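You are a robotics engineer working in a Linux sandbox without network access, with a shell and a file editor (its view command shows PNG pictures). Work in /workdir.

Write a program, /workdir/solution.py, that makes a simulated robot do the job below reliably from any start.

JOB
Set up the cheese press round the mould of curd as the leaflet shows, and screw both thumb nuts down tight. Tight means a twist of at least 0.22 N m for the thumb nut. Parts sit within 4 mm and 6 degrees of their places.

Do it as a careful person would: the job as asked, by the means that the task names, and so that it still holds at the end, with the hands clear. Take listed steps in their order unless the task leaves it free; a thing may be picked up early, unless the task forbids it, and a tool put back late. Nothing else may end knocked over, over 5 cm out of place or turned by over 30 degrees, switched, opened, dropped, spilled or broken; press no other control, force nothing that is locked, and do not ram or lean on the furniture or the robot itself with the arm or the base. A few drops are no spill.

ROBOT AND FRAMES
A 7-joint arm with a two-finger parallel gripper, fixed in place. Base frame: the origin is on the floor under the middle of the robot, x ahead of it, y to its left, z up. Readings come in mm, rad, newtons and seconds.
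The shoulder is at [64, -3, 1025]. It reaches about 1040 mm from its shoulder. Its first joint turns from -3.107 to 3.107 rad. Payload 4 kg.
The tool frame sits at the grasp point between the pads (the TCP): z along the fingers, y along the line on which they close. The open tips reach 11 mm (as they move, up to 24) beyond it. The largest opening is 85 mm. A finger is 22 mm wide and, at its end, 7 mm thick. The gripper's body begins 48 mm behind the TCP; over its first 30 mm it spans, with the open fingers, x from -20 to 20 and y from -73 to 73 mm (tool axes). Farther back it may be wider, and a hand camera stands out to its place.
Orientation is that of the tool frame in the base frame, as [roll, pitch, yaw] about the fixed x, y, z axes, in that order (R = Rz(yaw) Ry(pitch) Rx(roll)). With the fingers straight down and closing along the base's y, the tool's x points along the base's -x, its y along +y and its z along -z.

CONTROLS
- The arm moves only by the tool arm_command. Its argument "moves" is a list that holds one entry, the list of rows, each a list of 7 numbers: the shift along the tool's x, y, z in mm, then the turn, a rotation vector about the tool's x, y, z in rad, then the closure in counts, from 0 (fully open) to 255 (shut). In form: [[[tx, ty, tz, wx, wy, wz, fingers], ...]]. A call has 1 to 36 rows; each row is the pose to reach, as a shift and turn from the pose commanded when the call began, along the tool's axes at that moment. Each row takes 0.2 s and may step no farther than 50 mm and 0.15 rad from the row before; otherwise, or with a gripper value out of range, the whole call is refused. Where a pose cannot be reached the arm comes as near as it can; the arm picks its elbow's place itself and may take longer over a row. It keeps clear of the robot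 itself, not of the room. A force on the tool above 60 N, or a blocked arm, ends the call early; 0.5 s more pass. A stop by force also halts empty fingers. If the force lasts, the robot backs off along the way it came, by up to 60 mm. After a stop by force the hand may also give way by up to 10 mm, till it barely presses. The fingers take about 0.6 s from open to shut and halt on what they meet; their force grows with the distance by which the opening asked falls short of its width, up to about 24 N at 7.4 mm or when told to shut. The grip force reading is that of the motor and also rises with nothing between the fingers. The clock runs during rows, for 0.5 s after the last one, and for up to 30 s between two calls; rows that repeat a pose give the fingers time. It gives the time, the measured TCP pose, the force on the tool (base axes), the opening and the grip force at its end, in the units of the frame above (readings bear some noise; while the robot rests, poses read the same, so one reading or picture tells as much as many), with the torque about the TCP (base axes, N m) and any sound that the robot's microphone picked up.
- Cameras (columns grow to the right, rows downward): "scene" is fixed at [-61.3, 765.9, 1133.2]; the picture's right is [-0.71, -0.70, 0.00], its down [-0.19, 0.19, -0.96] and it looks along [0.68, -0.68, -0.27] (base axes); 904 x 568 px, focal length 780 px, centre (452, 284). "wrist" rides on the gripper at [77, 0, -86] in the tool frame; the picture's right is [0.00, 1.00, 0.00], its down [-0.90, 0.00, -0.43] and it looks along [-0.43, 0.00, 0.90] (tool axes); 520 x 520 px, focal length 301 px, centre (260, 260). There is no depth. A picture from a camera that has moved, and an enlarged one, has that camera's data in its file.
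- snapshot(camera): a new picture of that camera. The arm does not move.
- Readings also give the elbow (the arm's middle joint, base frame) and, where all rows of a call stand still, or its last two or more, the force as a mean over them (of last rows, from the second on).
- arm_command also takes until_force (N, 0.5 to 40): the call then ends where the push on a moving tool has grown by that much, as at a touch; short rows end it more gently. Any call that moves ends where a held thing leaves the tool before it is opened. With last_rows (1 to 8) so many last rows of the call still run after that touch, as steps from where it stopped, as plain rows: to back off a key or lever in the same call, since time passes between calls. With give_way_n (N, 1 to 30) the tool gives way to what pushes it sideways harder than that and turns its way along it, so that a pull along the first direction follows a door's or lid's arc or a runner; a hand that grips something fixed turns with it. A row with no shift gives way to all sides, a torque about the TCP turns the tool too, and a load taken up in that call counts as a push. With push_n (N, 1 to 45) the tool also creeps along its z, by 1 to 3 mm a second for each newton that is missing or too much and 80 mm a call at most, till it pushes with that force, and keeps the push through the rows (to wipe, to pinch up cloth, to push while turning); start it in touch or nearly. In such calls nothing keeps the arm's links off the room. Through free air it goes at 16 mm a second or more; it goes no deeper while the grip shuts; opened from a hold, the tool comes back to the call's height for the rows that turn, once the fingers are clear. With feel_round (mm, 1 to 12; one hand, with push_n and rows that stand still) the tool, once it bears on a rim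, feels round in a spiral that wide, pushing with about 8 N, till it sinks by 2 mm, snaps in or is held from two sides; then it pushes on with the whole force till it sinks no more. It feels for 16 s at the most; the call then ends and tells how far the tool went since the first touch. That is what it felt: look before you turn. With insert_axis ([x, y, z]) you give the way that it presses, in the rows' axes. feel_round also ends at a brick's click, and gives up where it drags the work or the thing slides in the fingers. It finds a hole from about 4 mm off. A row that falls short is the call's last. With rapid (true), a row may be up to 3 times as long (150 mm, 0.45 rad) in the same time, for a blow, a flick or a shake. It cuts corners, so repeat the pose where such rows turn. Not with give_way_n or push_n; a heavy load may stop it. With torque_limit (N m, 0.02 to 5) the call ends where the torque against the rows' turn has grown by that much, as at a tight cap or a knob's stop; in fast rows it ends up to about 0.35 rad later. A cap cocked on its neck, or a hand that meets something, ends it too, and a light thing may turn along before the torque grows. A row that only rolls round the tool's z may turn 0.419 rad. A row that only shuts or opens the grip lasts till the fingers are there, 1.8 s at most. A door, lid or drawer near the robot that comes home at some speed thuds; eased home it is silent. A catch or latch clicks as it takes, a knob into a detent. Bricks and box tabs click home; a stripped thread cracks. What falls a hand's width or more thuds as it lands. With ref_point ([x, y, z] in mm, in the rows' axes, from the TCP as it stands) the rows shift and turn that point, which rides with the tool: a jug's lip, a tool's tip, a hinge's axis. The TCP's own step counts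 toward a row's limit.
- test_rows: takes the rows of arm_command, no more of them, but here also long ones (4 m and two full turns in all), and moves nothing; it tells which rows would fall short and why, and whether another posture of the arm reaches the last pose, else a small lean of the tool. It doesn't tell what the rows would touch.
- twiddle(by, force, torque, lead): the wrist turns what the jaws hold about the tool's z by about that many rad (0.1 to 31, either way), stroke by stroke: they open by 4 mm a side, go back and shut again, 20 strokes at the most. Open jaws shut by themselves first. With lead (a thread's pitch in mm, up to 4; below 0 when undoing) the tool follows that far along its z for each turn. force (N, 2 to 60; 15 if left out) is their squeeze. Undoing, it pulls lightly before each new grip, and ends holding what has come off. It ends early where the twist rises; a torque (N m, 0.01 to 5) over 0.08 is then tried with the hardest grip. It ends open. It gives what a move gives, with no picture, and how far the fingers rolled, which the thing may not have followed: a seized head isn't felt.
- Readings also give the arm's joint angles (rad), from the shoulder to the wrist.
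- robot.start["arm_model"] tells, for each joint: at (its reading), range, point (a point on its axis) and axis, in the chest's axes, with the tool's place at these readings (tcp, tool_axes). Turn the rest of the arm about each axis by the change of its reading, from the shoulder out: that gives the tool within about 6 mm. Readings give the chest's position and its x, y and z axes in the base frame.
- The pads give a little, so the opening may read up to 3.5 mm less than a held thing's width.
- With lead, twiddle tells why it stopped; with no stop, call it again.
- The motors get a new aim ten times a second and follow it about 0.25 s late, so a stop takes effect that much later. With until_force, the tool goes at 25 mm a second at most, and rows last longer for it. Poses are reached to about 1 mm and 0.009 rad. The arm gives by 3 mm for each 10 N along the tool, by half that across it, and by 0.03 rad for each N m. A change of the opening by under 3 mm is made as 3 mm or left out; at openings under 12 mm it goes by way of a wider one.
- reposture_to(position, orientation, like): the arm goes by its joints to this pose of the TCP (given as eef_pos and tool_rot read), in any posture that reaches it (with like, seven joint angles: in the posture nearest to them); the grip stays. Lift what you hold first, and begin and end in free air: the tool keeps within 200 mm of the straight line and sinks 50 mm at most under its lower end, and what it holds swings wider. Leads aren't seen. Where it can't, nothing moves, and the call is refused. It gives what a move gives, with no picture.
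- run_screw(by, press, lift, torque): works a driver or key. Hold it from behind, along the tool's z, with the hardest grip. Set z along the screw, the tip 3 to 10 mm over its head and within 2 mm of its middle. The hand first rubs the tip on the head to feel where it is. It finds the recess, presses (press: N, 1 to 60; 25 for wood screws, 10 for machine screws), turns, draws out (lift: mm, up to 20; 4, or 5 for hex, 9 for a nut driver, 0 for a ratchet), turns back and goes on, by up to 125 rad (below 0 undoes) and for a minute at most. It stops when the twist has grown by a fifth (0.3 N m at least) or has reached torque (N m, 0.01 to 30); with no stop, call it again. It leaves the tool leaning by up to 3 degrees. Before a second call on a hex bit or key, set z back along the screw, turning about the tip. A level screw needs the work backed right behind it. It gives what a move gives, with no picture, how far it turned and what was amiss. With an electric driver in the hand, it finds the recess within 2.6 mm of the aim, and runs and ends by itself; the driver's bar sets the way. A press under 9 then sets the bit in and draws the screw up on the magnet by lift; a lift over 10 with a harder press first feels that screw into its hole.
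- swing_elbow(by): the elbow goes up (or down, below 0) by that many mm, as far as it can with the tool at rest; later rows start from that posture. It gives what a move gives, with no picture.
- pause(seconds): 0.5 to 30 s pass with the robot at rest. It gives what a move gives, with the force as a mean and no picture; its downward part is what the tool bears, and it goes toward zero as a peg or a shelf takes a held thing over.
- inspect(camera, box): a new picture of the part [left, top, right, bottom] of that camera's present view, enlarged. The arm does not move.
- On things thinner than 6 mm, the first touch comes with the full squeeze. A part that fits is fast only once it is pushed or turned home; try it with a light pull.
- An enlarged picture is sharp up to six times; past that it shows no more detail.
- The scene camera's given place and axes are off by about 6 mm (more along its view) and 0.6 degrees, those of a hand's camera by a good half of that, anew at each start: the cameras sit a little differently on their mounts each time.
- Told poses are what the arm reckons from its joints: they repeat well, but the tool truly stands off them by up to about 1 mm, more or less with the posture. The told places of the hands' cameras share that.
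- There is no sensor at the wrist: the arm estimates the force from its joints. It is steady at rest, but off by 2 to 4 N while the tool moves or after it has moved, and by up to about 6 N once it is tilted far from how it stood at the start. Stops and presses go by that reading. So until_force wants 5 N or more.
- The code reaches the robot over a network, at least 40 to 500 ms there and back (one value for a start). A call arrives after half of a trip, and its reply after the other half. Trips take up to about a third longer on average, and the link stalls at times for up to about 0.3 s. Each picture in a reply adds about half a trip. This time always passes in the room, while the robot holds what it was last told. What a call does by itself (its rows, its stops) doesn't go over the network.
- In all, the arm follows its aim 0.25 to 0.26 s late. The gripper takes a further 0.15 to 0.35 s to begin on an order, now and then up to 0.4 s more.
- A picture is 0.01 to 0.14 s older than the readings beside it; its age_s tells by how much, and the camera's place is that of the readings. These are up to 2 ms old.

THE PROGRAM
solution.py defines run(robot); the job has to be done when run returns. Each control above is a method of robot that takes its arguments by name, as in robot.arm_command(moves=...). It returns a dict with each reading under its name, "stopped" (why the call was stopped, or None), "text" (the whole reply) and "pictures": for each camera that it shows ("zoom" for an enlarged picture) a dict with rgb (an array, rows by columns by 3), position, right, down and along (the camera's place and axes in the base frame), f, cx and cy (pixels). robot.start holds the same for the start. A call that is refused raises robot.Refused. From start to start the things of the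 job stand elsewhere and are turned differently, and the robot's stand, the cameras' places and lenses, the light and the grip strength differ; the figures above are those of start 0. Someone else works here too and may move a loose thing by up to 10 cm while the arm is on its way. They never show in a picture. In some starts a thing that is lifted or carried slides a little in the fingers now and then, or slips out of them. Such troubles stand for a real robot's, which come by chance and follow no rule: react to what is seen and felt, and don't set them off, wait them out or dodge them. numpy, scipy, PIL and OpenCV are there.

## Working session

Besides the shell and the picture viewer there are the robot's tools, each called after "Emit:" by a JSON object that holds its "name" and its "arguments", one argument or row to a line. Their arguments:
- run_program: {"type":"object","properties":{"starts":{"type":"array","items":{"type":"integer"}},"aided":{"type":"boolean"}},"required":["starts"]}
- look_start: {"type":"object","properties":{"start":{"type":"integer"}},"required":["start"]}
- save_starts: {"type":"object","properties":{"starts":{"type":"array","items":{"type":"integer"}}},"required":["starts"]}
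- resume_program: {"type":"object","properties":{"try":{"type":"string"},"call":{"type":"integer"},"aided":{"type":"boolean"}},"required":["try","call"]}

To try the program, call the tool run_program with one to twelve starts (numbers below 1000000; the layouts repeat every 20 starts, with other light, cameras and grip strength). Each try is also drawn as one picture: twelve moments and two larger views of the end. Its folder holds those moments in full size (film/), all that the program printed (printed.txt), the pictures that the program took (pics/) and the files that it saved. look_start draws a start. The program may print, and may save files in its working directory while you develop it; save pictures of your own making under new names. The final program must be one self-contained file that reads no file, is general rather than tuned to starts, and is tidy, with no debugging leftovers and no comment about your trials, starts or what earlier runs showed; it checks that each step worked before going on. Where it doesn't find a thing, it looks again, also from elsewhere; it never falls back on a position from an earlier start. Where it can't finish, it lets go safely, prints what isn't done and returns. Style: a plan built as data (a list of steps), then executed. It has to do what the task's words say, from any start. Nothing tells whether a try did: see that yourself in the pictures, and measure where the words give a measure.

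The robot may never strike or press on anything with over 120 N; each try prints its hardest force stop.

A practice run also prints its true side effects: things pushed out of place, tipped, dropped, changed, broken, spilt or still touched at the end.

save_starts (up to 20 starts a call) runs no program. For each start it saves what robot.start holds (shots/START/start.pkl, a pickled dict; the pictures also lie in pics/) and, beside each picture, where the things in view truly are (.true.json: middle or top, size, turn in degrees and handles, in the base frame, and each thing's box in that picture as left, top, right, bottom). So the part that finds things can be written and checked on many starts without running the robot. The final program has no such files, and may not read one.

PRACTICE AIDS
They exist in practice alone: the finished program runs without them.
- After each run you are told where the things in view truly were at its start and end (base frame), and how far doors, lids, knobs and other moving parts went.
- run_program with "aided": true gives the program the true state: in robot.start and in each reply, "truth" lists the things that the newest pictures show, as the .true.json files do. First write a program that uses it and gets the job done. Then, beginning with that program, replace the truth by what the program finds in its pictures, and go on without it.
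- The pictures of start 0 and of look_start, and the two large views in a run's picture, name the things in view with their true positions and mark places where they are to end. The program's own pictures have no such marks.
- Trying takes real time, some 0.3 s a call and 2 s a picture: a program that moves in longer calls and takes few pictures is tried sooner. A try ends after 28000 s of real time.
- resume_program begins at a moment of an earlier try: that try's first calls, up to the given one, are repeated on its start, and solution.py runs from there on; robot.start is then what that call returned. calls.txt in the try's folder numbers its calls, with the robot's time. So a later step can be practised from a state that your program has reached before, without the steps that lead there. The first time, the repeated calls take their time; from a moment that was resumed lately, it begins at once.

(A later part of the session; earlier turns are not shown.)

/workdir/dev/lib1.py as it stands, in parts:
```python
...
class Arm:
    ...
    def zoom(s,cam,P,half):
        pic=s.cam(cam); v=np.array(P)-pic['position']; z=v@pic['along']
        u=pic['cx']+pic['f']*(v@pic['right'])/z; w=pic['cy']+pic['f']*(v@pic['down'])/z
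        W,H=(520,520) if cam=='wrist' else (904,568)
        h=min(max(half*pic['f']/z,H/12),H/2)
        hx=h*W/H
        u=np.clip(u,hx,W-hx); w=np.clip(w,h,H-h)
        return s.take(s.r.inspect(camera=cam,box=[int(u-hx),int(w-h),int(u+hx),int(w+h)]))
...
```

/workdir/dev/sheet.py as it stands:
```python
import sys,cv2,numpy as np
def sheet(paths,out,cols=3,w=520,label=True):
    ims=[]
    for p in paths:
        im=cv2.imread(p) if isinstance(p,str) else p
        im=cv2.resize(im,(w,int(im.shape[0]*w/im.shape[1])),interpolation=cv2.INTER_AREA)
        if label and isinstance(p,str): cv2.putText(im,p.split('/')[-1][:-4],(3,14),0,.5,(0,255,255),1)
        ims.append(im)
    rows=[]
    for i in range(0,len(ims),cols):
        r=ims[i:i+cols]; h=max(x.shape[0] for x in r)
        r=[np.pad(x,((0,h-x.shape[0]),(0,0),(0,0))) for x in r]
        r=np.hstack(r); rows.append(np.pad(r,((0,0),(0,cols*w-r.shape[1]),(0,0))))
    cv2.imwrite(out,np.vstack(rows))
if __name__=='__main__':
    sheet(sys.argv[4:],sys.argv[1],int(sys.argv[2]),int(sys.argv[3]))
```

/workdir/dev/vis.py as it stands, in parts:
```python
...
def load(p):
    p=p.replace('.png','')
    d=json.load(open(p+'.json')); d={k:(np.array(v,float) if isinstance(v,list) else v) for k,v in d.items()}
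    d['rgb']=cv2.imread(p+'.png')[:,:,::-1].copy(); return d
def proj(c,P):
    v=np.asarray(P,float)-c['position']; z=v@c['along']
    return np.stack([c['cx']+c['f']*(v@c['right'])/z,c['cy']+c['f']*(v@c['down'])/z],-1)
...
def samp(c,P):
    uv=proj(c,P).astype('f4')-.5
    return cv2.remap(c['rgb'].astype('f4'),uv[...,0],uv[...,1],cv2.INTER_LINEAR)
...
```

```bash
cd /workdir/dev; cat > data.py <<'E'
import pickle,glob,json,numpy as np
from vis import *
def truth(s): 
    T={}
    for x in json.load(open(f'/workdir/shots/{s%20}/pics/000_scene.true.json'))['things']:
        n=x['name']; k=n.split()[0] if 'bar' in n else {'disc':'follower'}.get(n.split()[-1],n.split()[-1])
        T.setdefault(k,[]).append(x)
    return T
def survey_pics(s):
    return [load(p) for p in sorted(glob.glob(f'/workdir/runs/009_start{s}/pics/*zoom.png'))[:8]]
def calib_pics(s):
    return [load(p) for p in sorted(glob.glob(f'/workdir/runs/009_start{s}/pics/*zoom.png'))[8:12]]
E
cat > c1.py <<'E'
from data import *
from sheet import sheet
sheet([p['rgb'][:,:,::-1] for p in survey_pics(9)+calib_pics(9)],'/workdir/v/a.png',4,400)
import collections
S=collections.defaultdict(list)
for s in range(1,13):
    T=truth(s); P=survey_pics(s)
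    W=[]
    for c in P:
        X,Y=np.meshgrid(np.arange(420,760,10.),np.arange(-250,450,10.)); Pt=np.stack([X,Y,0*X+740],-1)
        uv=proj(c,Pt); ok=(uv>0).all(-1)&(uv<520).all(-1); c['w']=np.median(samp(c,Pt)[ok],0)
    print(s,np.round([c['w'] for c in P][::3]).astype(int).tolist())
    for k,r in dict(follower=25,block=15,seat=9,nut=11,post=4,mould=43.5,pan=30,spring=7,dark=0,pale=0,base=0).items():
        for t in T[k]:
            z={'follower':748,'pan':744,'base':770}.get(k,t['foot_top_z'][1]); a=np.linspace(0,6.28,24)
            pts=np.stack([t['centre'][0]+r*np.cos(a),t['centre'][1]+r*np.sin(a),z+0*a],-1)
            if r==0:
                y=np.radians(t['yaw']); d=np.linspace(-95,95,24); o=10 if k!='base' else 55
                pts[:,0]+=d*np.cos(y)-o*np.sin(y); pts[:,1]+=d*np.sin(y)+o*np.cos(y)
            for c in P:
                uv=proj(c,pts)
                if (uv>0).all() and (uv<520).all() and uv[:,1].max()<450:
                    v=np.log((np.median(samp(c,pts[None])[0],0)+4)/(c['w']+4)); S[k].append([v[0]-v[1],v[1]-v[2],v[1]])
for k,v in S.items(): print(k,len(v),*np.round(np.percentile(v,[3,25,50,75,97],axis=0),2).T)
E
python3 c1.py
```

```text
1 [[146, 123, 103], [115, 92, 67], [124, 104, 84]]
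2 [[166, 137, 114], [127, 103, 85], [162, 132, 102]]
3 [[123, 105, 91], [118, 99, 77], [140, 119, 87]]
4 [[131, 115, 102], [112, 96, 77], [126, 111, 94]]
5 [[141, 117, 98], [132, 106, 80], [148, 123, 101]]
6 [[150, 128, 108], [145, 122, 97], [157, 134, 103]]
7 [[133, 112, 92], [121, 98, 73], [147, 123, 98]]
8 [[151, 130, 112], [97, 80, 63], [147, 125, 104]]
9 [[138, 122, 101], [103, 87, 71], [147, 131, 94]]
10 [[171, 148, 126], [154, 129, 109], [172, 148, 120]]
11 [[149, 128, 111], [133, 114, 95], [171, 148, 112]]
12 [[144, 124, 104], [109, 90, 73], [150, 129, 96]]
follower 44 [-0.48 -0.46 -0.45 -0.44 -0.4 ] [-0.52 -0.42 -0.36 -0.33 -0.31] [-0.31 -0.25 -0.22 -0.2  -0.16]
block 29 [0.24 0.27 0.28 0.3  0.31] [0.35 0.4  0.48 0.53 0.57] [-0.18 -0.06 -0.05 -0.03 -0.  ]
seat 55 [0.24 0.35 0.39 0.43 0.48] [0.67 0.81 0.91 1.01 1.12] [-0.97 -0.81 -0.68 -0.52 -0.29]
nut 52 [0.08 0.1  0.11 0.12 0.14] [-0.1  -0.02  0.03  0.06  0.09] [-1.7  -1.6  -1.5  -1.43 -1.26]
post 26 [-0.1  -0.07 -0.06 -0.05 -0.04] [-0.19 -0.13 -0.06 -0.03  0.  ] [0.37 0.44 0.45 0.48 0.51]
mould 15 [-0.06 -0.04 -0.03 -0.03  0.01] [-0.11 -0.08 -0.05 -0.04 -0.  ] [-0.13  0.24  0.36  0.43  0.48]
pan 30 [-0.03  0.08  0.1   0.11  0.12] [-0.12  0.05  0.08  0.1   0.12] [-0.63 -0.5  -0.3  -0.23 -0.05]
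spring 56 [-0.06 -0.02  0.01  0.03  0.07] [-0.18 -0.08 -0.03 -0.    0.09] [-0.43 -0.28 -0.2  -0.1   0.05]
dark 12 [0.42 0.47 0.51 0.52 0.54] [0.26 0.28 0.32 0.34 0.39] [-1.09 -0.99 -0.92 -0.88 -0.65]
pale 18 [0.06 0.08 0.09 0.1  0.1 ] [0.15 0.17 0.18 0.19 0.22] [0.15 0.17 0.2  0.27 0.34]
base 36 [-0.03  0.07  0.09  0.1   0.1 ] [0.06 0.14 0.18 0.21 0.24] [0.11 0.16 0.19 0.27 0.36]
```

View /workdir/v/a.png

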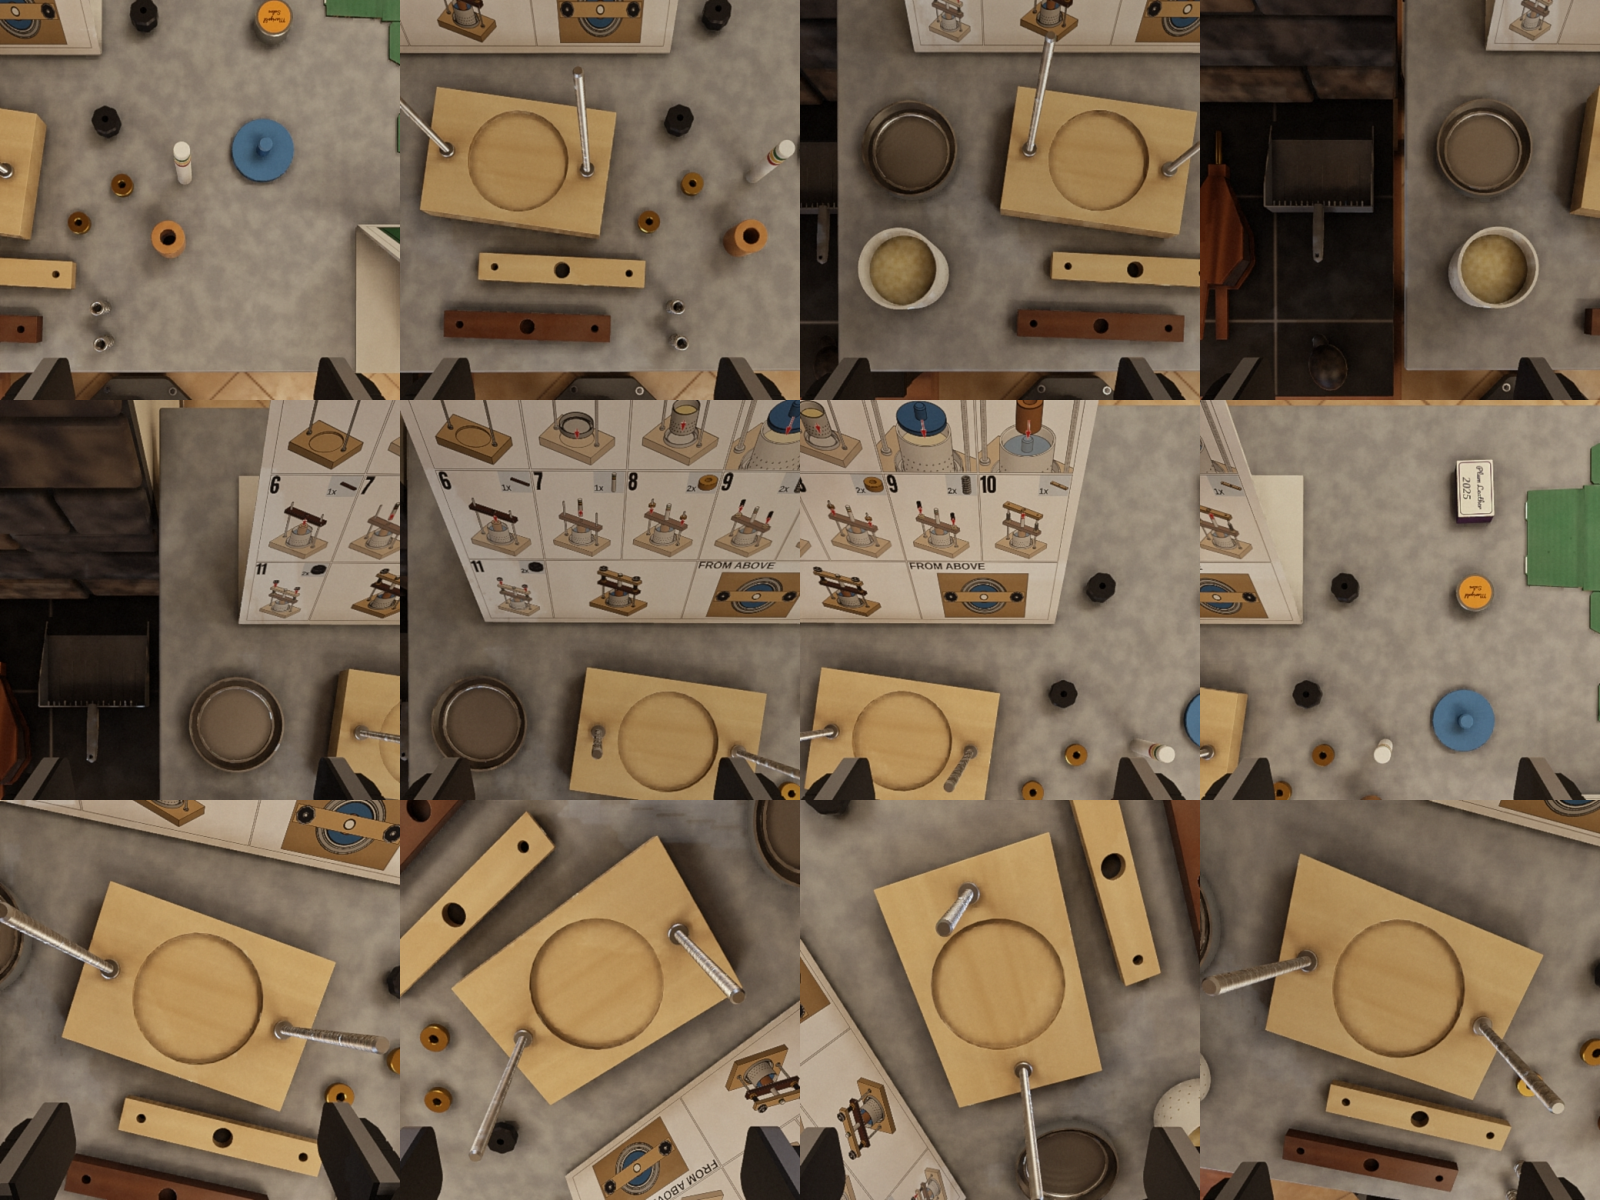

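```bash
cd /workdir/dev; cat > p1_shapes.py <<'E'
"""Sets up the cheese press round the mould of curd and tightens both thumb nuts.

Lengths are in mm, angles in rad, places in the robot's base frame. Parts are found by
fitting models of their shapes to pictures from the wrist camera.
"""
import itertools
from collections import namedtuple
from dataclasses import dataclass

import cv2
import numpy as np
from scipy import ndimage
from scipy.spatial import cKDTree
from scipy.spatial.transform import Rotation

X, Y, Z = np.eye(3)
TABLE = 740.0                               # height of the table top
WORK_AREA = (290, 930, -420, 660)           # x and y limits of the search for parts
ROD_SPAN, ROD_TOP = 85.0, 217.0             # the rods, measured from the middle of the base's foot


class Trouble(Exception):
    """Something did not go as planned."""


# ---------------------------------------------------------------- geometry

def unit(v):
    return v / np.maximum(np.linalg.norm(v, axis=-1, keepdims=True), 1e-9)


def turn(vector):
    return Rotation.from_rotvec(vector).as_matrix()


def wrap(angle, period=2 * np.pi):
    return (angle + period / 2) % period - period / 2


def bearing(v):
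    return float(np.arctan2(v[1], v[0]))


def direction(angle):
    return np.array([np.cos(angle), np.sin(angle), 0.0])


def at_height(point, z):
    return np.array([point[0], point[1], z], float)


@dataclass
class Pose:
    p: np.ndarray
    R: np.ndarray

    def __matmul__(self, other):
        return Pose(self.p + self.R @ other.p, self.R @ other.R)

    def inverse(self):
        return Pose(-self.R.T @ self.p, self.R.T)

    def out(self, points):
        return points @ self.R.T + self.p

    def into(self, points):
        return (points - self.p) @ self.R

    def shifted(self, by):
        return Pose(self.p + by, self.R)

    @property
    def tilt(self):
        return float(np.arccos(np.clip(self.R[2, 2], -1, 1)))


class Round(namedtuple("Round", "r low high bevel x", defaults=(0.0, 0.0))):
    """An upright cylinder with bevelled ends. As a hole, its bevel is negative."""

    def distance(self, P):
        side = np.hypot(P[..., 0] - self.x, P[..., 1]) - self.r
        end = np.maximum(self.low - P[..., 2], P[..., 2] - self.high)
        if self.bevel < 0:
            return np.maximum(np.minimum(side, (side - end + self.bevel) * 0.707), end - 0.5)
        inside = np.maximum(np.maximum(side, end), (side + end + self.bevel) * 0.707)
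        return np.where((side > 0) & (end > 0), np.maximum(inside, np.hypot(side, end)), inside)

    def edges(self, eye):
        """Points and tangents of the rims, and of the outline as seen from `eye`."""
        b = abs(self.bevel)
        rims = {(self.r - self.bevel, self.high), (self.r, self.high - b), (self.r, self.low + b)}
        a = np.linspace(0, 2 * np.pi, int(np.clip(self.r * 3, 24, 90)), endpoint=False)
        radial = np.c_[np.cos(a), np.sin(a), 0 * a]
        for r, z in sorted(rims):
            yield r * radial + [self.x, 0, z], np.cross(Z, radial)
        to_eye = eye[:2] - [self.x, 0]
        if self.bevel >= 0 and np.hypot(*to_eye) > 1.1 * self.r:
            z = np.arange(self.low + b + 1, self.high - b, 2.5)[:, None]
            for side in (-1, 1):
                a = bearing(to_eye) + side * np.arccos(self.r / np.hypot(*to_eye))
                yield self.x * X + self.r * direction(a) + z * Z, np.tile(Z, (len(z), 1))


class Box(namedtuple("Box", "low high")):
    """A box between two corners."""

    def distance(self, P):
        d = np.maximum(self.low - P, P - self.high)
        return np.linalg.norm(np.maximum(d, 0), axis=-1) + np.minimum(d.max(-1), 0)

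    def edges(self, eye):
        for axis, corner in itertools.product(range(3), itertools.product(*zip(self.low, self.high))):
            if corner[axis] == self.low[axis]:
                along = np.eye(3)[axis]
                s = np.arange(2, self.high[axis] - self.low[axis] - 1, 4.0)[:, None]
                yield corner + s * along, np.tile(along, (len(s), 1))

    def points(self, step):
        axes = [np.linspace(a, b, int(np.ceil((b - a) / step)) + 1) for a, b in zip(self.low, self.high)]
        P = np.stack(np.meshgrid(*axes), -1).reshape(-1, 3)
        return P[self.distance(P) > -0.01]


class Shape:
    """Solids less holes, and the colour of their skin. The origin is the middle of the foot."""

    def __init__(self, solids, holes=(), colour=None):
        self.solids, self.holes, self.colour = solids, holes, colour
        self.round = all(isinstance(s, Round) for s in solids)
        if colour:
            self.half = np.max([(s.r, s.r) if isinstance(s, Round) else s.high[:2] for s in solids], 0)
            self.height = max(s.high if isinstance(s, Round) else s.high[2] for s in solids)
            self.skin = self.surface()

    def distance(self, P):
        d = np.min([s.distance(P) for s in self.solids], 0)
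        return np.max([d] + [-h.distance(P) for h in self.holes], 0)

    def surface(self):
        step = max(1.5, np.sqrt(self.half.prod()) / 14)
        axes = [np.arange(-h - step, h + 2 * step, step) for h in self.half]
        P = np.stack(np.meshgrid(*axes, np.arange(-step, self.height + 2 * step, step)), -1).reshape(-1, 3)
        P = P[abs(self.distance(P)) < step / 2 + 0.01]
        for _ in range(3):
            slope = np.stack([self.distance(P + e) - self.distance(P - e) for e in np.eye(3) * 0.05], -1)
            P = P - unit(slope) * self.distance(P)[:, None]
        return P[abs(self.distance(P)) < 0.1]

    def edges(self, eye):
        P, T = map(np.vstack, zip(*(e for s in [*self.solids, *self.holes] for e in s.edges(eye))))
        real = abs(self.distance(P)) < 0.3
        return P[real], T[real]


@dataclass(eq=False)
class Thing:
    kind: str
    pose: Pose
    shape: Shape = None
    score: float = 0.0

    def __post_init__(self):
        self.shape = self.shape or SHAPES[self.kind]

    def distance(self, P):
        return self.shape.distance(self.pose.into(P))

    def at(self, pose):
        return Thing(self.kind, pose, self.shape)

    @property
    def middle(self):
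        return self.pose.out(Z * self.shape.height / 2)


# ---------------------------------------------------------------- the parts and the hand

# Colours as (red - green, green - blue, brightness, local contrast) on a log scale,
# relative to the table top: first the mean, then the tolerance.
COLOURS = {
    "pine": ((0.09, 0.19, 0.1, 0), (0.07, 0.11, 0.5, 9)),
    "walnut": ((0.48, 0.32, -0.95, 0), (0.17, 0.2, 0.6, 9)),
    "beech": ((0.30, 0.48, -0.15, 0), (0.13, 0.22, 0.5, 9)),
    "brass": ((0.37, 0.85, -0.55, 0), (0.2, 0.4, 0.7, 9)),
    "blue": ((-0.46, -0.38, -0.35, 0), (0.25, 0.25, 0.6, 9)),
    "black": ((0.08, 0.0, -1.6, 0), (0.2, 0.25, 0.55, 9)),
    "white": ((-0.04, -0.05, 0.35, 0), (0.1, 0.15, 0.35, 9)),
    "steel": ((0.08, 0.07, -0.4, 0), (0.1, 0.15, 0.45, 9)),
    "coil": ((0.02, -0.02, -0.25, 0.35), (0.15, 0.2, 0.9, 0.22)),
}
RODS = (-ROD_SPAN, ROD_SPAN)
SHAPES = {
    "base": Shape([Box((-110, -75, 0), (110, 75, 32))] + [Round(4, 38, ROD_TOP, 0.8, x) for x in RODS]
                  + [Round(9, 32, 38, 0.8, x) for x in RODS], [Round(61, 26, 32, -0.01)], "pine"),
    "pan": Shape([Round(60, 0, 18)], [Round(58, 9, 18, -0.01), Round(46.5, 4, 9, -0.01)], "steel"),
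    "mould": Shape([Round(45, 0, 72)], [Round(42, 49, 72, -0.01)], "white"),
    "follower": Shape([Round(40, 0, 8, 0.8), Round(9, 6, 26, 2)], [], "blue"),
    "block": Shape([Round(20, 0, 40, 0.8)], [Round(9.6, 0, 40, -0.8)], "beech"),
    "dark bar": Shape([Box((-105, -17, 0), (105, 17, 18))],
                      [Round(4.8, 0, 18, -0.01, x) for x in RODS] + [Round(9.5, 8, 18, -0.01)], "walnut"),
    "post": Shape([Round(9, 0, 85, 0.8)], [], "white"),
    "seat": Shape([Round(14, 0, 10, 0.8)], [Round(4.8, 0, 10, -0.8)], "brass"),
    "spring": Shape([Round(9.2, 0, 36, 1.2)], [Round(6, 0, 36, -1.2)], "coil"),
    "pale bar": Shape([Box((-105, -17, 0), (105, 17, 16))],
                      [Round(4.8, 0, 16, -0.01, x) for x in RODS] + [Round(10.5, 0, 16, -0.01)], "pine"),
    "nut": Shape([Round(17.3, 6, 20, 1.5), Round(9, 0, 7)], [Round(4, 0, 20, -0.01)], "black"),
}


def fingertip(opening):
    """How far the fingertips reach beyond the TCP."""
    return float(np.sqrt(57.5 ** 2 - (opening / 2 - 5.5) ** 2) - 33)


def hand_shape(opening):
    """The fingers, their links, the gripper's body and the wrist, in the tool frame."""
    y, z = opening / 2, fingertip(opening)
    finger = [((-11, y, z - 38), (11, y + 7, z)), ((-9, y + 7, z - 40), (9, y + 14, z - 5)),
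              ((-18, y + 1, z - 57), (18, y + 31, z - 38)), ((-20, 9, -95), (20, max(y + 31, 62), z - 55))]
    mirrored = [((a[0], -b[1], a[2]), (b[0], -a[1], b[2])) for a, b in finger]
    body = [((-20, -38, -80), (20, 38, -48)), ((-55, -42, -130), (42, 42, -80)),
            ((-46, -46, -340), (46, 46, -130)), ((40, -46, -175), (85, 46, -140))]
    return Shape([Box(*b) for b in finger + mirrored + body])


CAMERA_HOUSING = Box((42, -20, -125), (108, 20, -76))
E
cat > p2_vision.py <<'E'


# ---------------------------------------------------------------- seeing

def smooth(image, sigma):
    return cv2.GaussianBlur(image, (0, 0), sigma)


def edge_field(image, sigma):
    """Edges as vectors at twice their angle, of length near 1 where the edge is clear."""
    image = smooth(image, sigma)
    gx, gy = (cv2.Sobel(image, cv2.CV_32F, *d, scale=sigma / 8) for d in ((1, 0), (0, 1)))
    xx, yy, xy = ((a * b).sum(-1) for a, b in ((gx, gx), (gy, gy), (gx, gy)))
    return np.dstack([xx - yy, 2 * xy]) / (xx + yy + 0.03 ** 2)[..., None]


class View:
    """A picture from the wrist camera, with the hand as it stood in it."""

    def __init__(self, picture, hand):
        self.rgb, self.hand = picture["rgb"], hand
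        self.f, self.centre = picture["f"], np.array([picture["cx"], picture["cy"]])
        axes = np.array([picture[k] for k in ("right", "down", "along")], float).T
        self.told = Pose(np.array(picture["position"], float), Rotation.from_matrix(axes).as_matrix())
        self.camera = self.told
        self.log = smooth(np.log(self.rgb.astype(np.float32) + 6), 0.7)
        self.fields = {}

    def project(self, P):
        local = self.camera.into(P)
        return local[..., :2] / np.maximum(local[..., 2:], 1) * self.f + self.centre

    def inside(self, P):
        uv = self.project(P)
        return ((uv > 3) & (uv < np.array(self.rgb.shape[1::-1]) - 3)).all(-1)

    def sample(self, image, P):
        uv = (self.project(P) - 0.5).astype(np.float32)
        return cv2.remap(image, uv, None, cv2.INTER_LINEAR, borderMode=cv2.BORDER_REPLICATE)

    def scale(self, point):
        """Pixels to the mm at this point."""
        return self.f / max(self.camera.into(point)[2], 1)

    def sees(self, P, things):
        """Which points are in the picture and hidden neither by the hand nor by these things."""
        seen = self.inside(P)
        way = self.camera.p - P[seen]
        steps = np.r_[0.6:30:1.2, 30:250:4]
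        length = np.linalg.norm(way, axis=1)[:, None] - 5
        rays = P[seen][:, None] + unit(way)[:, None] * np.minimum(steps, length)[..., None]
        hidden = (self.hand.distance(rays) < 1).any(1)
        for thing in things:
            near = np.linalg.norm(rays - thing.middle, axis=-1) < np.hypot(*thing.shape.half) + thing.shape.height
            hit = np.zeros(near.shape, bool)
            hit[near] = thing.distance(rays[near]) < -0.12
            hidden |= hit.any(1)
        seen[seen] = ~hidden
        return seen

    def edges_of(self, thing, others):
        """The visible edge points of a thing, and their tangents."""
        P, T = thing.shape.edges(thing.pose.into(self.camera.p))
        P, T = thing.pose.out(P), T @ thing.pose.R.T
        seen = self.sees(P, [thing, *others])
        return P[seen], T[seen]

    def edge_match(self, P, T, shifts, blur):
        """How well the picture's edges run along these, for each shift of them."""
        sigma = round(max(blur * self.scale(P.mean(0)), 0.8), 1)
        if sigma not in self.fields:
            self.fields[sigma] = edge_field(self.log, sigma)
        along = self.project(P + T) - self.project(P)
        twice = 2 * np.arctan2(along[:, 1], along[:, 0])
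        field = self.sample(self.fields[sigma], P + shifts[:, None])
        return -(field[..., 0] @ np.cos(twice) + field[..., 1] @ np.sin(twice))

    def edge_offsets(self, P, T, reach):
        """The way across each edge, how far that way the picture's edge lies, and its clearness."""
        across = unit(np.cross(T, P - self.camera.p))
        pixel = 1 / self.scale(P.mean(0))
        reach = max(reach, 1.6 * pixel)
        s = np.linspace(-1.5 * reach, 1.5 * reach, 49)
        line = P[:, None] + s[:, None] * across[:, None]
        profile = sum(self.sample(self.log, line + k * T[:, None]) for k in (-0.5, 0, 0.5)) / 3
        sigma = max(pixel * 0.7, reach / 10, 0.08) / (s[1] - s[0])
        slope = np.linalg.norm(ndimage.gaussian_filter1d(profile, sigma, axis=1, order=1), axis=-1) * sigma
        peaks = (slope == ndimage.maximum_filter1d(slope, 3, axis=1)) & (abs(s) <= reach)
        merit = peaks * np.sqrt(slope) * np.exp(-(s / reach) ** 2)
        best = merit.argmax(1)
        strength = slope[np.arange(len(P)), best] * (merit.max(1) > 0)
        return across, s[best], strength ** 2 / (strength ** 2 + 0.02 ** 2)

    def likeness(self, colour, white):
        """For each pixel, how like this colour it is, from 0 to 1."""
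        if colour not in self.fields:
            r, g, b = np.moveaxis(self.log - white, -1, 0)
            size = 1.5 * self.scale(self.camera.p + self.camera.R[:, 2] * (self.camera.p[2] - TABLE))
            contrast = np.sqrt(np.maximum(smooth(g * g, size) - smooth(g, size) ** 2, 0))
            mean, tolerance = np.float32(COLOURS[colour])
            off = (np.dstack([r - g, g - b, g, np.minimum(contrast, 0.35)]) - mean) / tolerance
            self.fields[colour] = np.exp(-(off ** 2).sum(-1) / 2)
        return self.fields[colour]


def slide(views, thing, others, shifts, blur=0.7):
    """The thing moved by that one of the shifts at which its edges match best."""
    total = np.zeros(len(shifts))
    for view in views:
        P, T = view.edges_of(thing, others)
        if len(P):
            total += view.edge_match(P, T, shifts, blur)
    return thing.at(thing.pose.shifted(shifts[total.argmax()]))


def grid(reach, step, axes=(X, Y)):
    s = np.arange(-reach, reach + step / 2, step)
    return np.array(list(itertools.product(s, repeat=len(axes)))) @ np.array(axes)


def fit(views, thing, others, doubt, reaches=(1.5, 1.0, 0.6, 0.4), axes=np.eye(3), camera_doubt=None):
    """Fits the thing's edges to the pictures'.

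    `doubt` is how far its place and turn may be off, along and about `axes`. With
    `camera_doubt` the camera's seat on the hand is fitted too, and the views are set by it.
    """
    doubt = np.r_[doubt, np.zeros(6) if camera_doubt is None else camera_doubt]
    moved = np.zeros(12)
    for reach in reaches:
        rows, offsets, weights = [], [], []
        for view in views:
            P, T = view.edges_of(thing, others)
            if len(P):
                across, offset, weight = view.edge_offsets(P, T, reach)
                own = view.camera.R
                rows.append(np.hstack([across @ axes, np.cross(P - thing.middle, across) @ axes,
                                       -across @ own, -np.cross(P - view.camera.p, across) @ own]))
                offsets.append(offset)
                weights.append(weight)
        if not rows:
            break
        A, offset, weight = np.vstack(rows) * doubt, np.concatenate(offsets), np.concatenate(weights)
        step = np.zeros(12)
        for spread in (0.8, 0.5, 0.35, 0.25, 0.25):
            w = weight / (1 + ((offset - A @ step) / max(spread * reach, 0.12)) ** 2) ** 2
            step = np.linalg.solve(A.T * w @ A + np.eye(12), A.T * w @ offset - moved)
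        moved += step
        step = step * doubt
        R = turn(axes @ step[3:6])
        thing = thing.at(Pose(thing.middle + axes @ step[:3] + R @ (thing.pose.p - thing.middle), R @ thing.pose.R))
        if camera_doubt is not None:
            for view in views:
                view.camera = view.camera @ Pose(step[6:9], turn(step[9:]))
    return thing


def rate(views, thing, others, white):
    """How well the thing's edges and colour agree with the pictures, from 0 to 1."""
    edge = edge_count = colour = colour_count = 0.0
    skin = thing.pose.out(thing.shape.skin[::len(thing.shape.skin) // 300 + 1])
    for view in views:
        P, T = view.edges_of(thing, others)
        seen = skin[view.sees(skin, [thing, *others])]
        if len(P) and len(seen):
            edge += view.edge_match(P, T, np.zeros((1, 3)), 0.4)[0]
            colour += view.sample(view.likeness(thing.shape.colour, white), seen[None]).sum()
            edge_count, colour_count = edge_count + len(P), colour_count + len(seen)
    return max(edge, 0) / (edge_count + 10), colour / (colour_count + 5)
E
cat > core.py <<'E'
import glob
for f in sorted(glob.glob('/workdir/dev/p[0-9]_*.py')): exec(compile(open(f).read(),f,'exec'))
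import data,vis,pickle
from sheet import sheet
def mkview(c,w=85,tool=None):
    R=np.array([c['right'],c['down'],c['along']]).T
    if tool is None:
        al=np.array([-.4305,0,.9026]); ri=np.array([0,1.,0]); M=Pose(np.array([76.7,0,-86.4]),np.array([ri,np.cross(al,ri),al]).T)
        tool=Pose(c['position'],R)@M.inverse()
    return View(c,Thing('hand',tool,hand_shape(w)))
NAMES={'dark':'dark bar','pale':'pale bar'}
def true_things(s):
    out=[]
    for k,v in data.truth(s).items():
        k=NAMES.get(k,k)
        if k in SHAPES:
            for t in v: out.append(Thing(k,Pose(at_height(t['centre'],740),turn(Z*np.radians(t['yaw'])))))
    return out
def overlay(v,things,others=(),scale=1,text=''):
    im=cv2.resize(v.rgb[:,:,::-1].copy(),None,fx=scale,fy=scale,interpolation=cv2.INTER_CUBIC)
    for t in things:
        P,T=v.edges_of(t,[o for o in [*things,*others] if o is not t])
        for q in v.project(P): cv2.circle(im,tuple(np.int32((q*scale-.5)*16)),int(14*max(1,scale*.6)),(0,255,0),-1,cv2.LINE_AA,4)
    if text: cv2.putText(im,text,(3,18*scale),0,.6*scale,(0,255,255),scale)
    return im
np.set_printoptions(precision=2,suppress=True,linewidth=170)
E
cat > t1.py <<'E'
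from core import *
import time
for s in (1,2,3,5,8,9,10,12):
    t0=time.time()
    V=[mkview(c) for c in data.calib_pics(s)]; T=true_things(s); b=T[0]
    b2=fit(V,b,[],[3,3,0,0,0,.02],(5,4,3,2,1.5,1,.7,.7),camera_doubt=[3,3,3,.008,.008,.008])
    fix=V[0].told.inverse()@V[0].camera
    print(s,b2.pose.p-b.pose.p,fix.p,np.degrees(Rotation.from_matrix(fix.R).as_rotvec()),rate(V,b2,[],np.log([145,125,105])),round(time.time()-t0,1))
    if s==9: sheet([overlay(v,[b2],scale=2) for v in V[:2]],'/workdir/v/a.png',2,900)
E
python3 t1.py
```

```text
1 [0.26 0.24 0.  ] [0.15 0.29 1.6 ] [-0.24 -0.18  0.08] (np.float64(0.7932968792808192), np.float64(0.3409446312668493)) 4.9
2 [1.75 0.53 0.  ] [ 0.58 -1.12  3.72] [ 0.17 -0.08 -0.14] (np.float64(0.7854794940708139), np.float64(0.4026341752633697)) 4.9
3 [0.3  1.68 0.  ] [-4.23 -0.07 -2.85] [-0.69  0.72  0.24] (np.float64(0.47525478447838443), np.float64(0.5644102069693591)) 4.9
5 [-1.31 -0.78  0.  ] [ 0.87 -2.44  4.71] [ 0.07 -0.43 -0.12] (np.float64(0.7741296289413246), np.float64(0.34875620131855894)) 4.9
8 [ 0.84 -1.86  0.  ] [ 3.48  1.23 -3.77] [-0.11 -0.11  0.15] (np.float64(0.7762250744918371), np.float64(0.4701660893870176)) 4.8
9 [-0.37 -0.9   0.  ] [ 2.07  2.26 -2.4 ] [-0.09  0.04  0.23] (np.float64(0.7826833035874475), np.float64(0.6351562589600552)) 4.7
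10 [-0.56  0.94  0.  ] [ 0.45 -2.6  -7.32] [-0.12 -0.04  0.01] (np.float64(0.7841506478028702), np.float64(0.6318628838465157)) 4.7
12 [-0.61  0.66  0.  ] [1.54 3.09 2.74] [ 0.1  -0.06  0.16] (np.float64(0.8053653229441438), np.float64(0.6143696737198624)) 4.8
```

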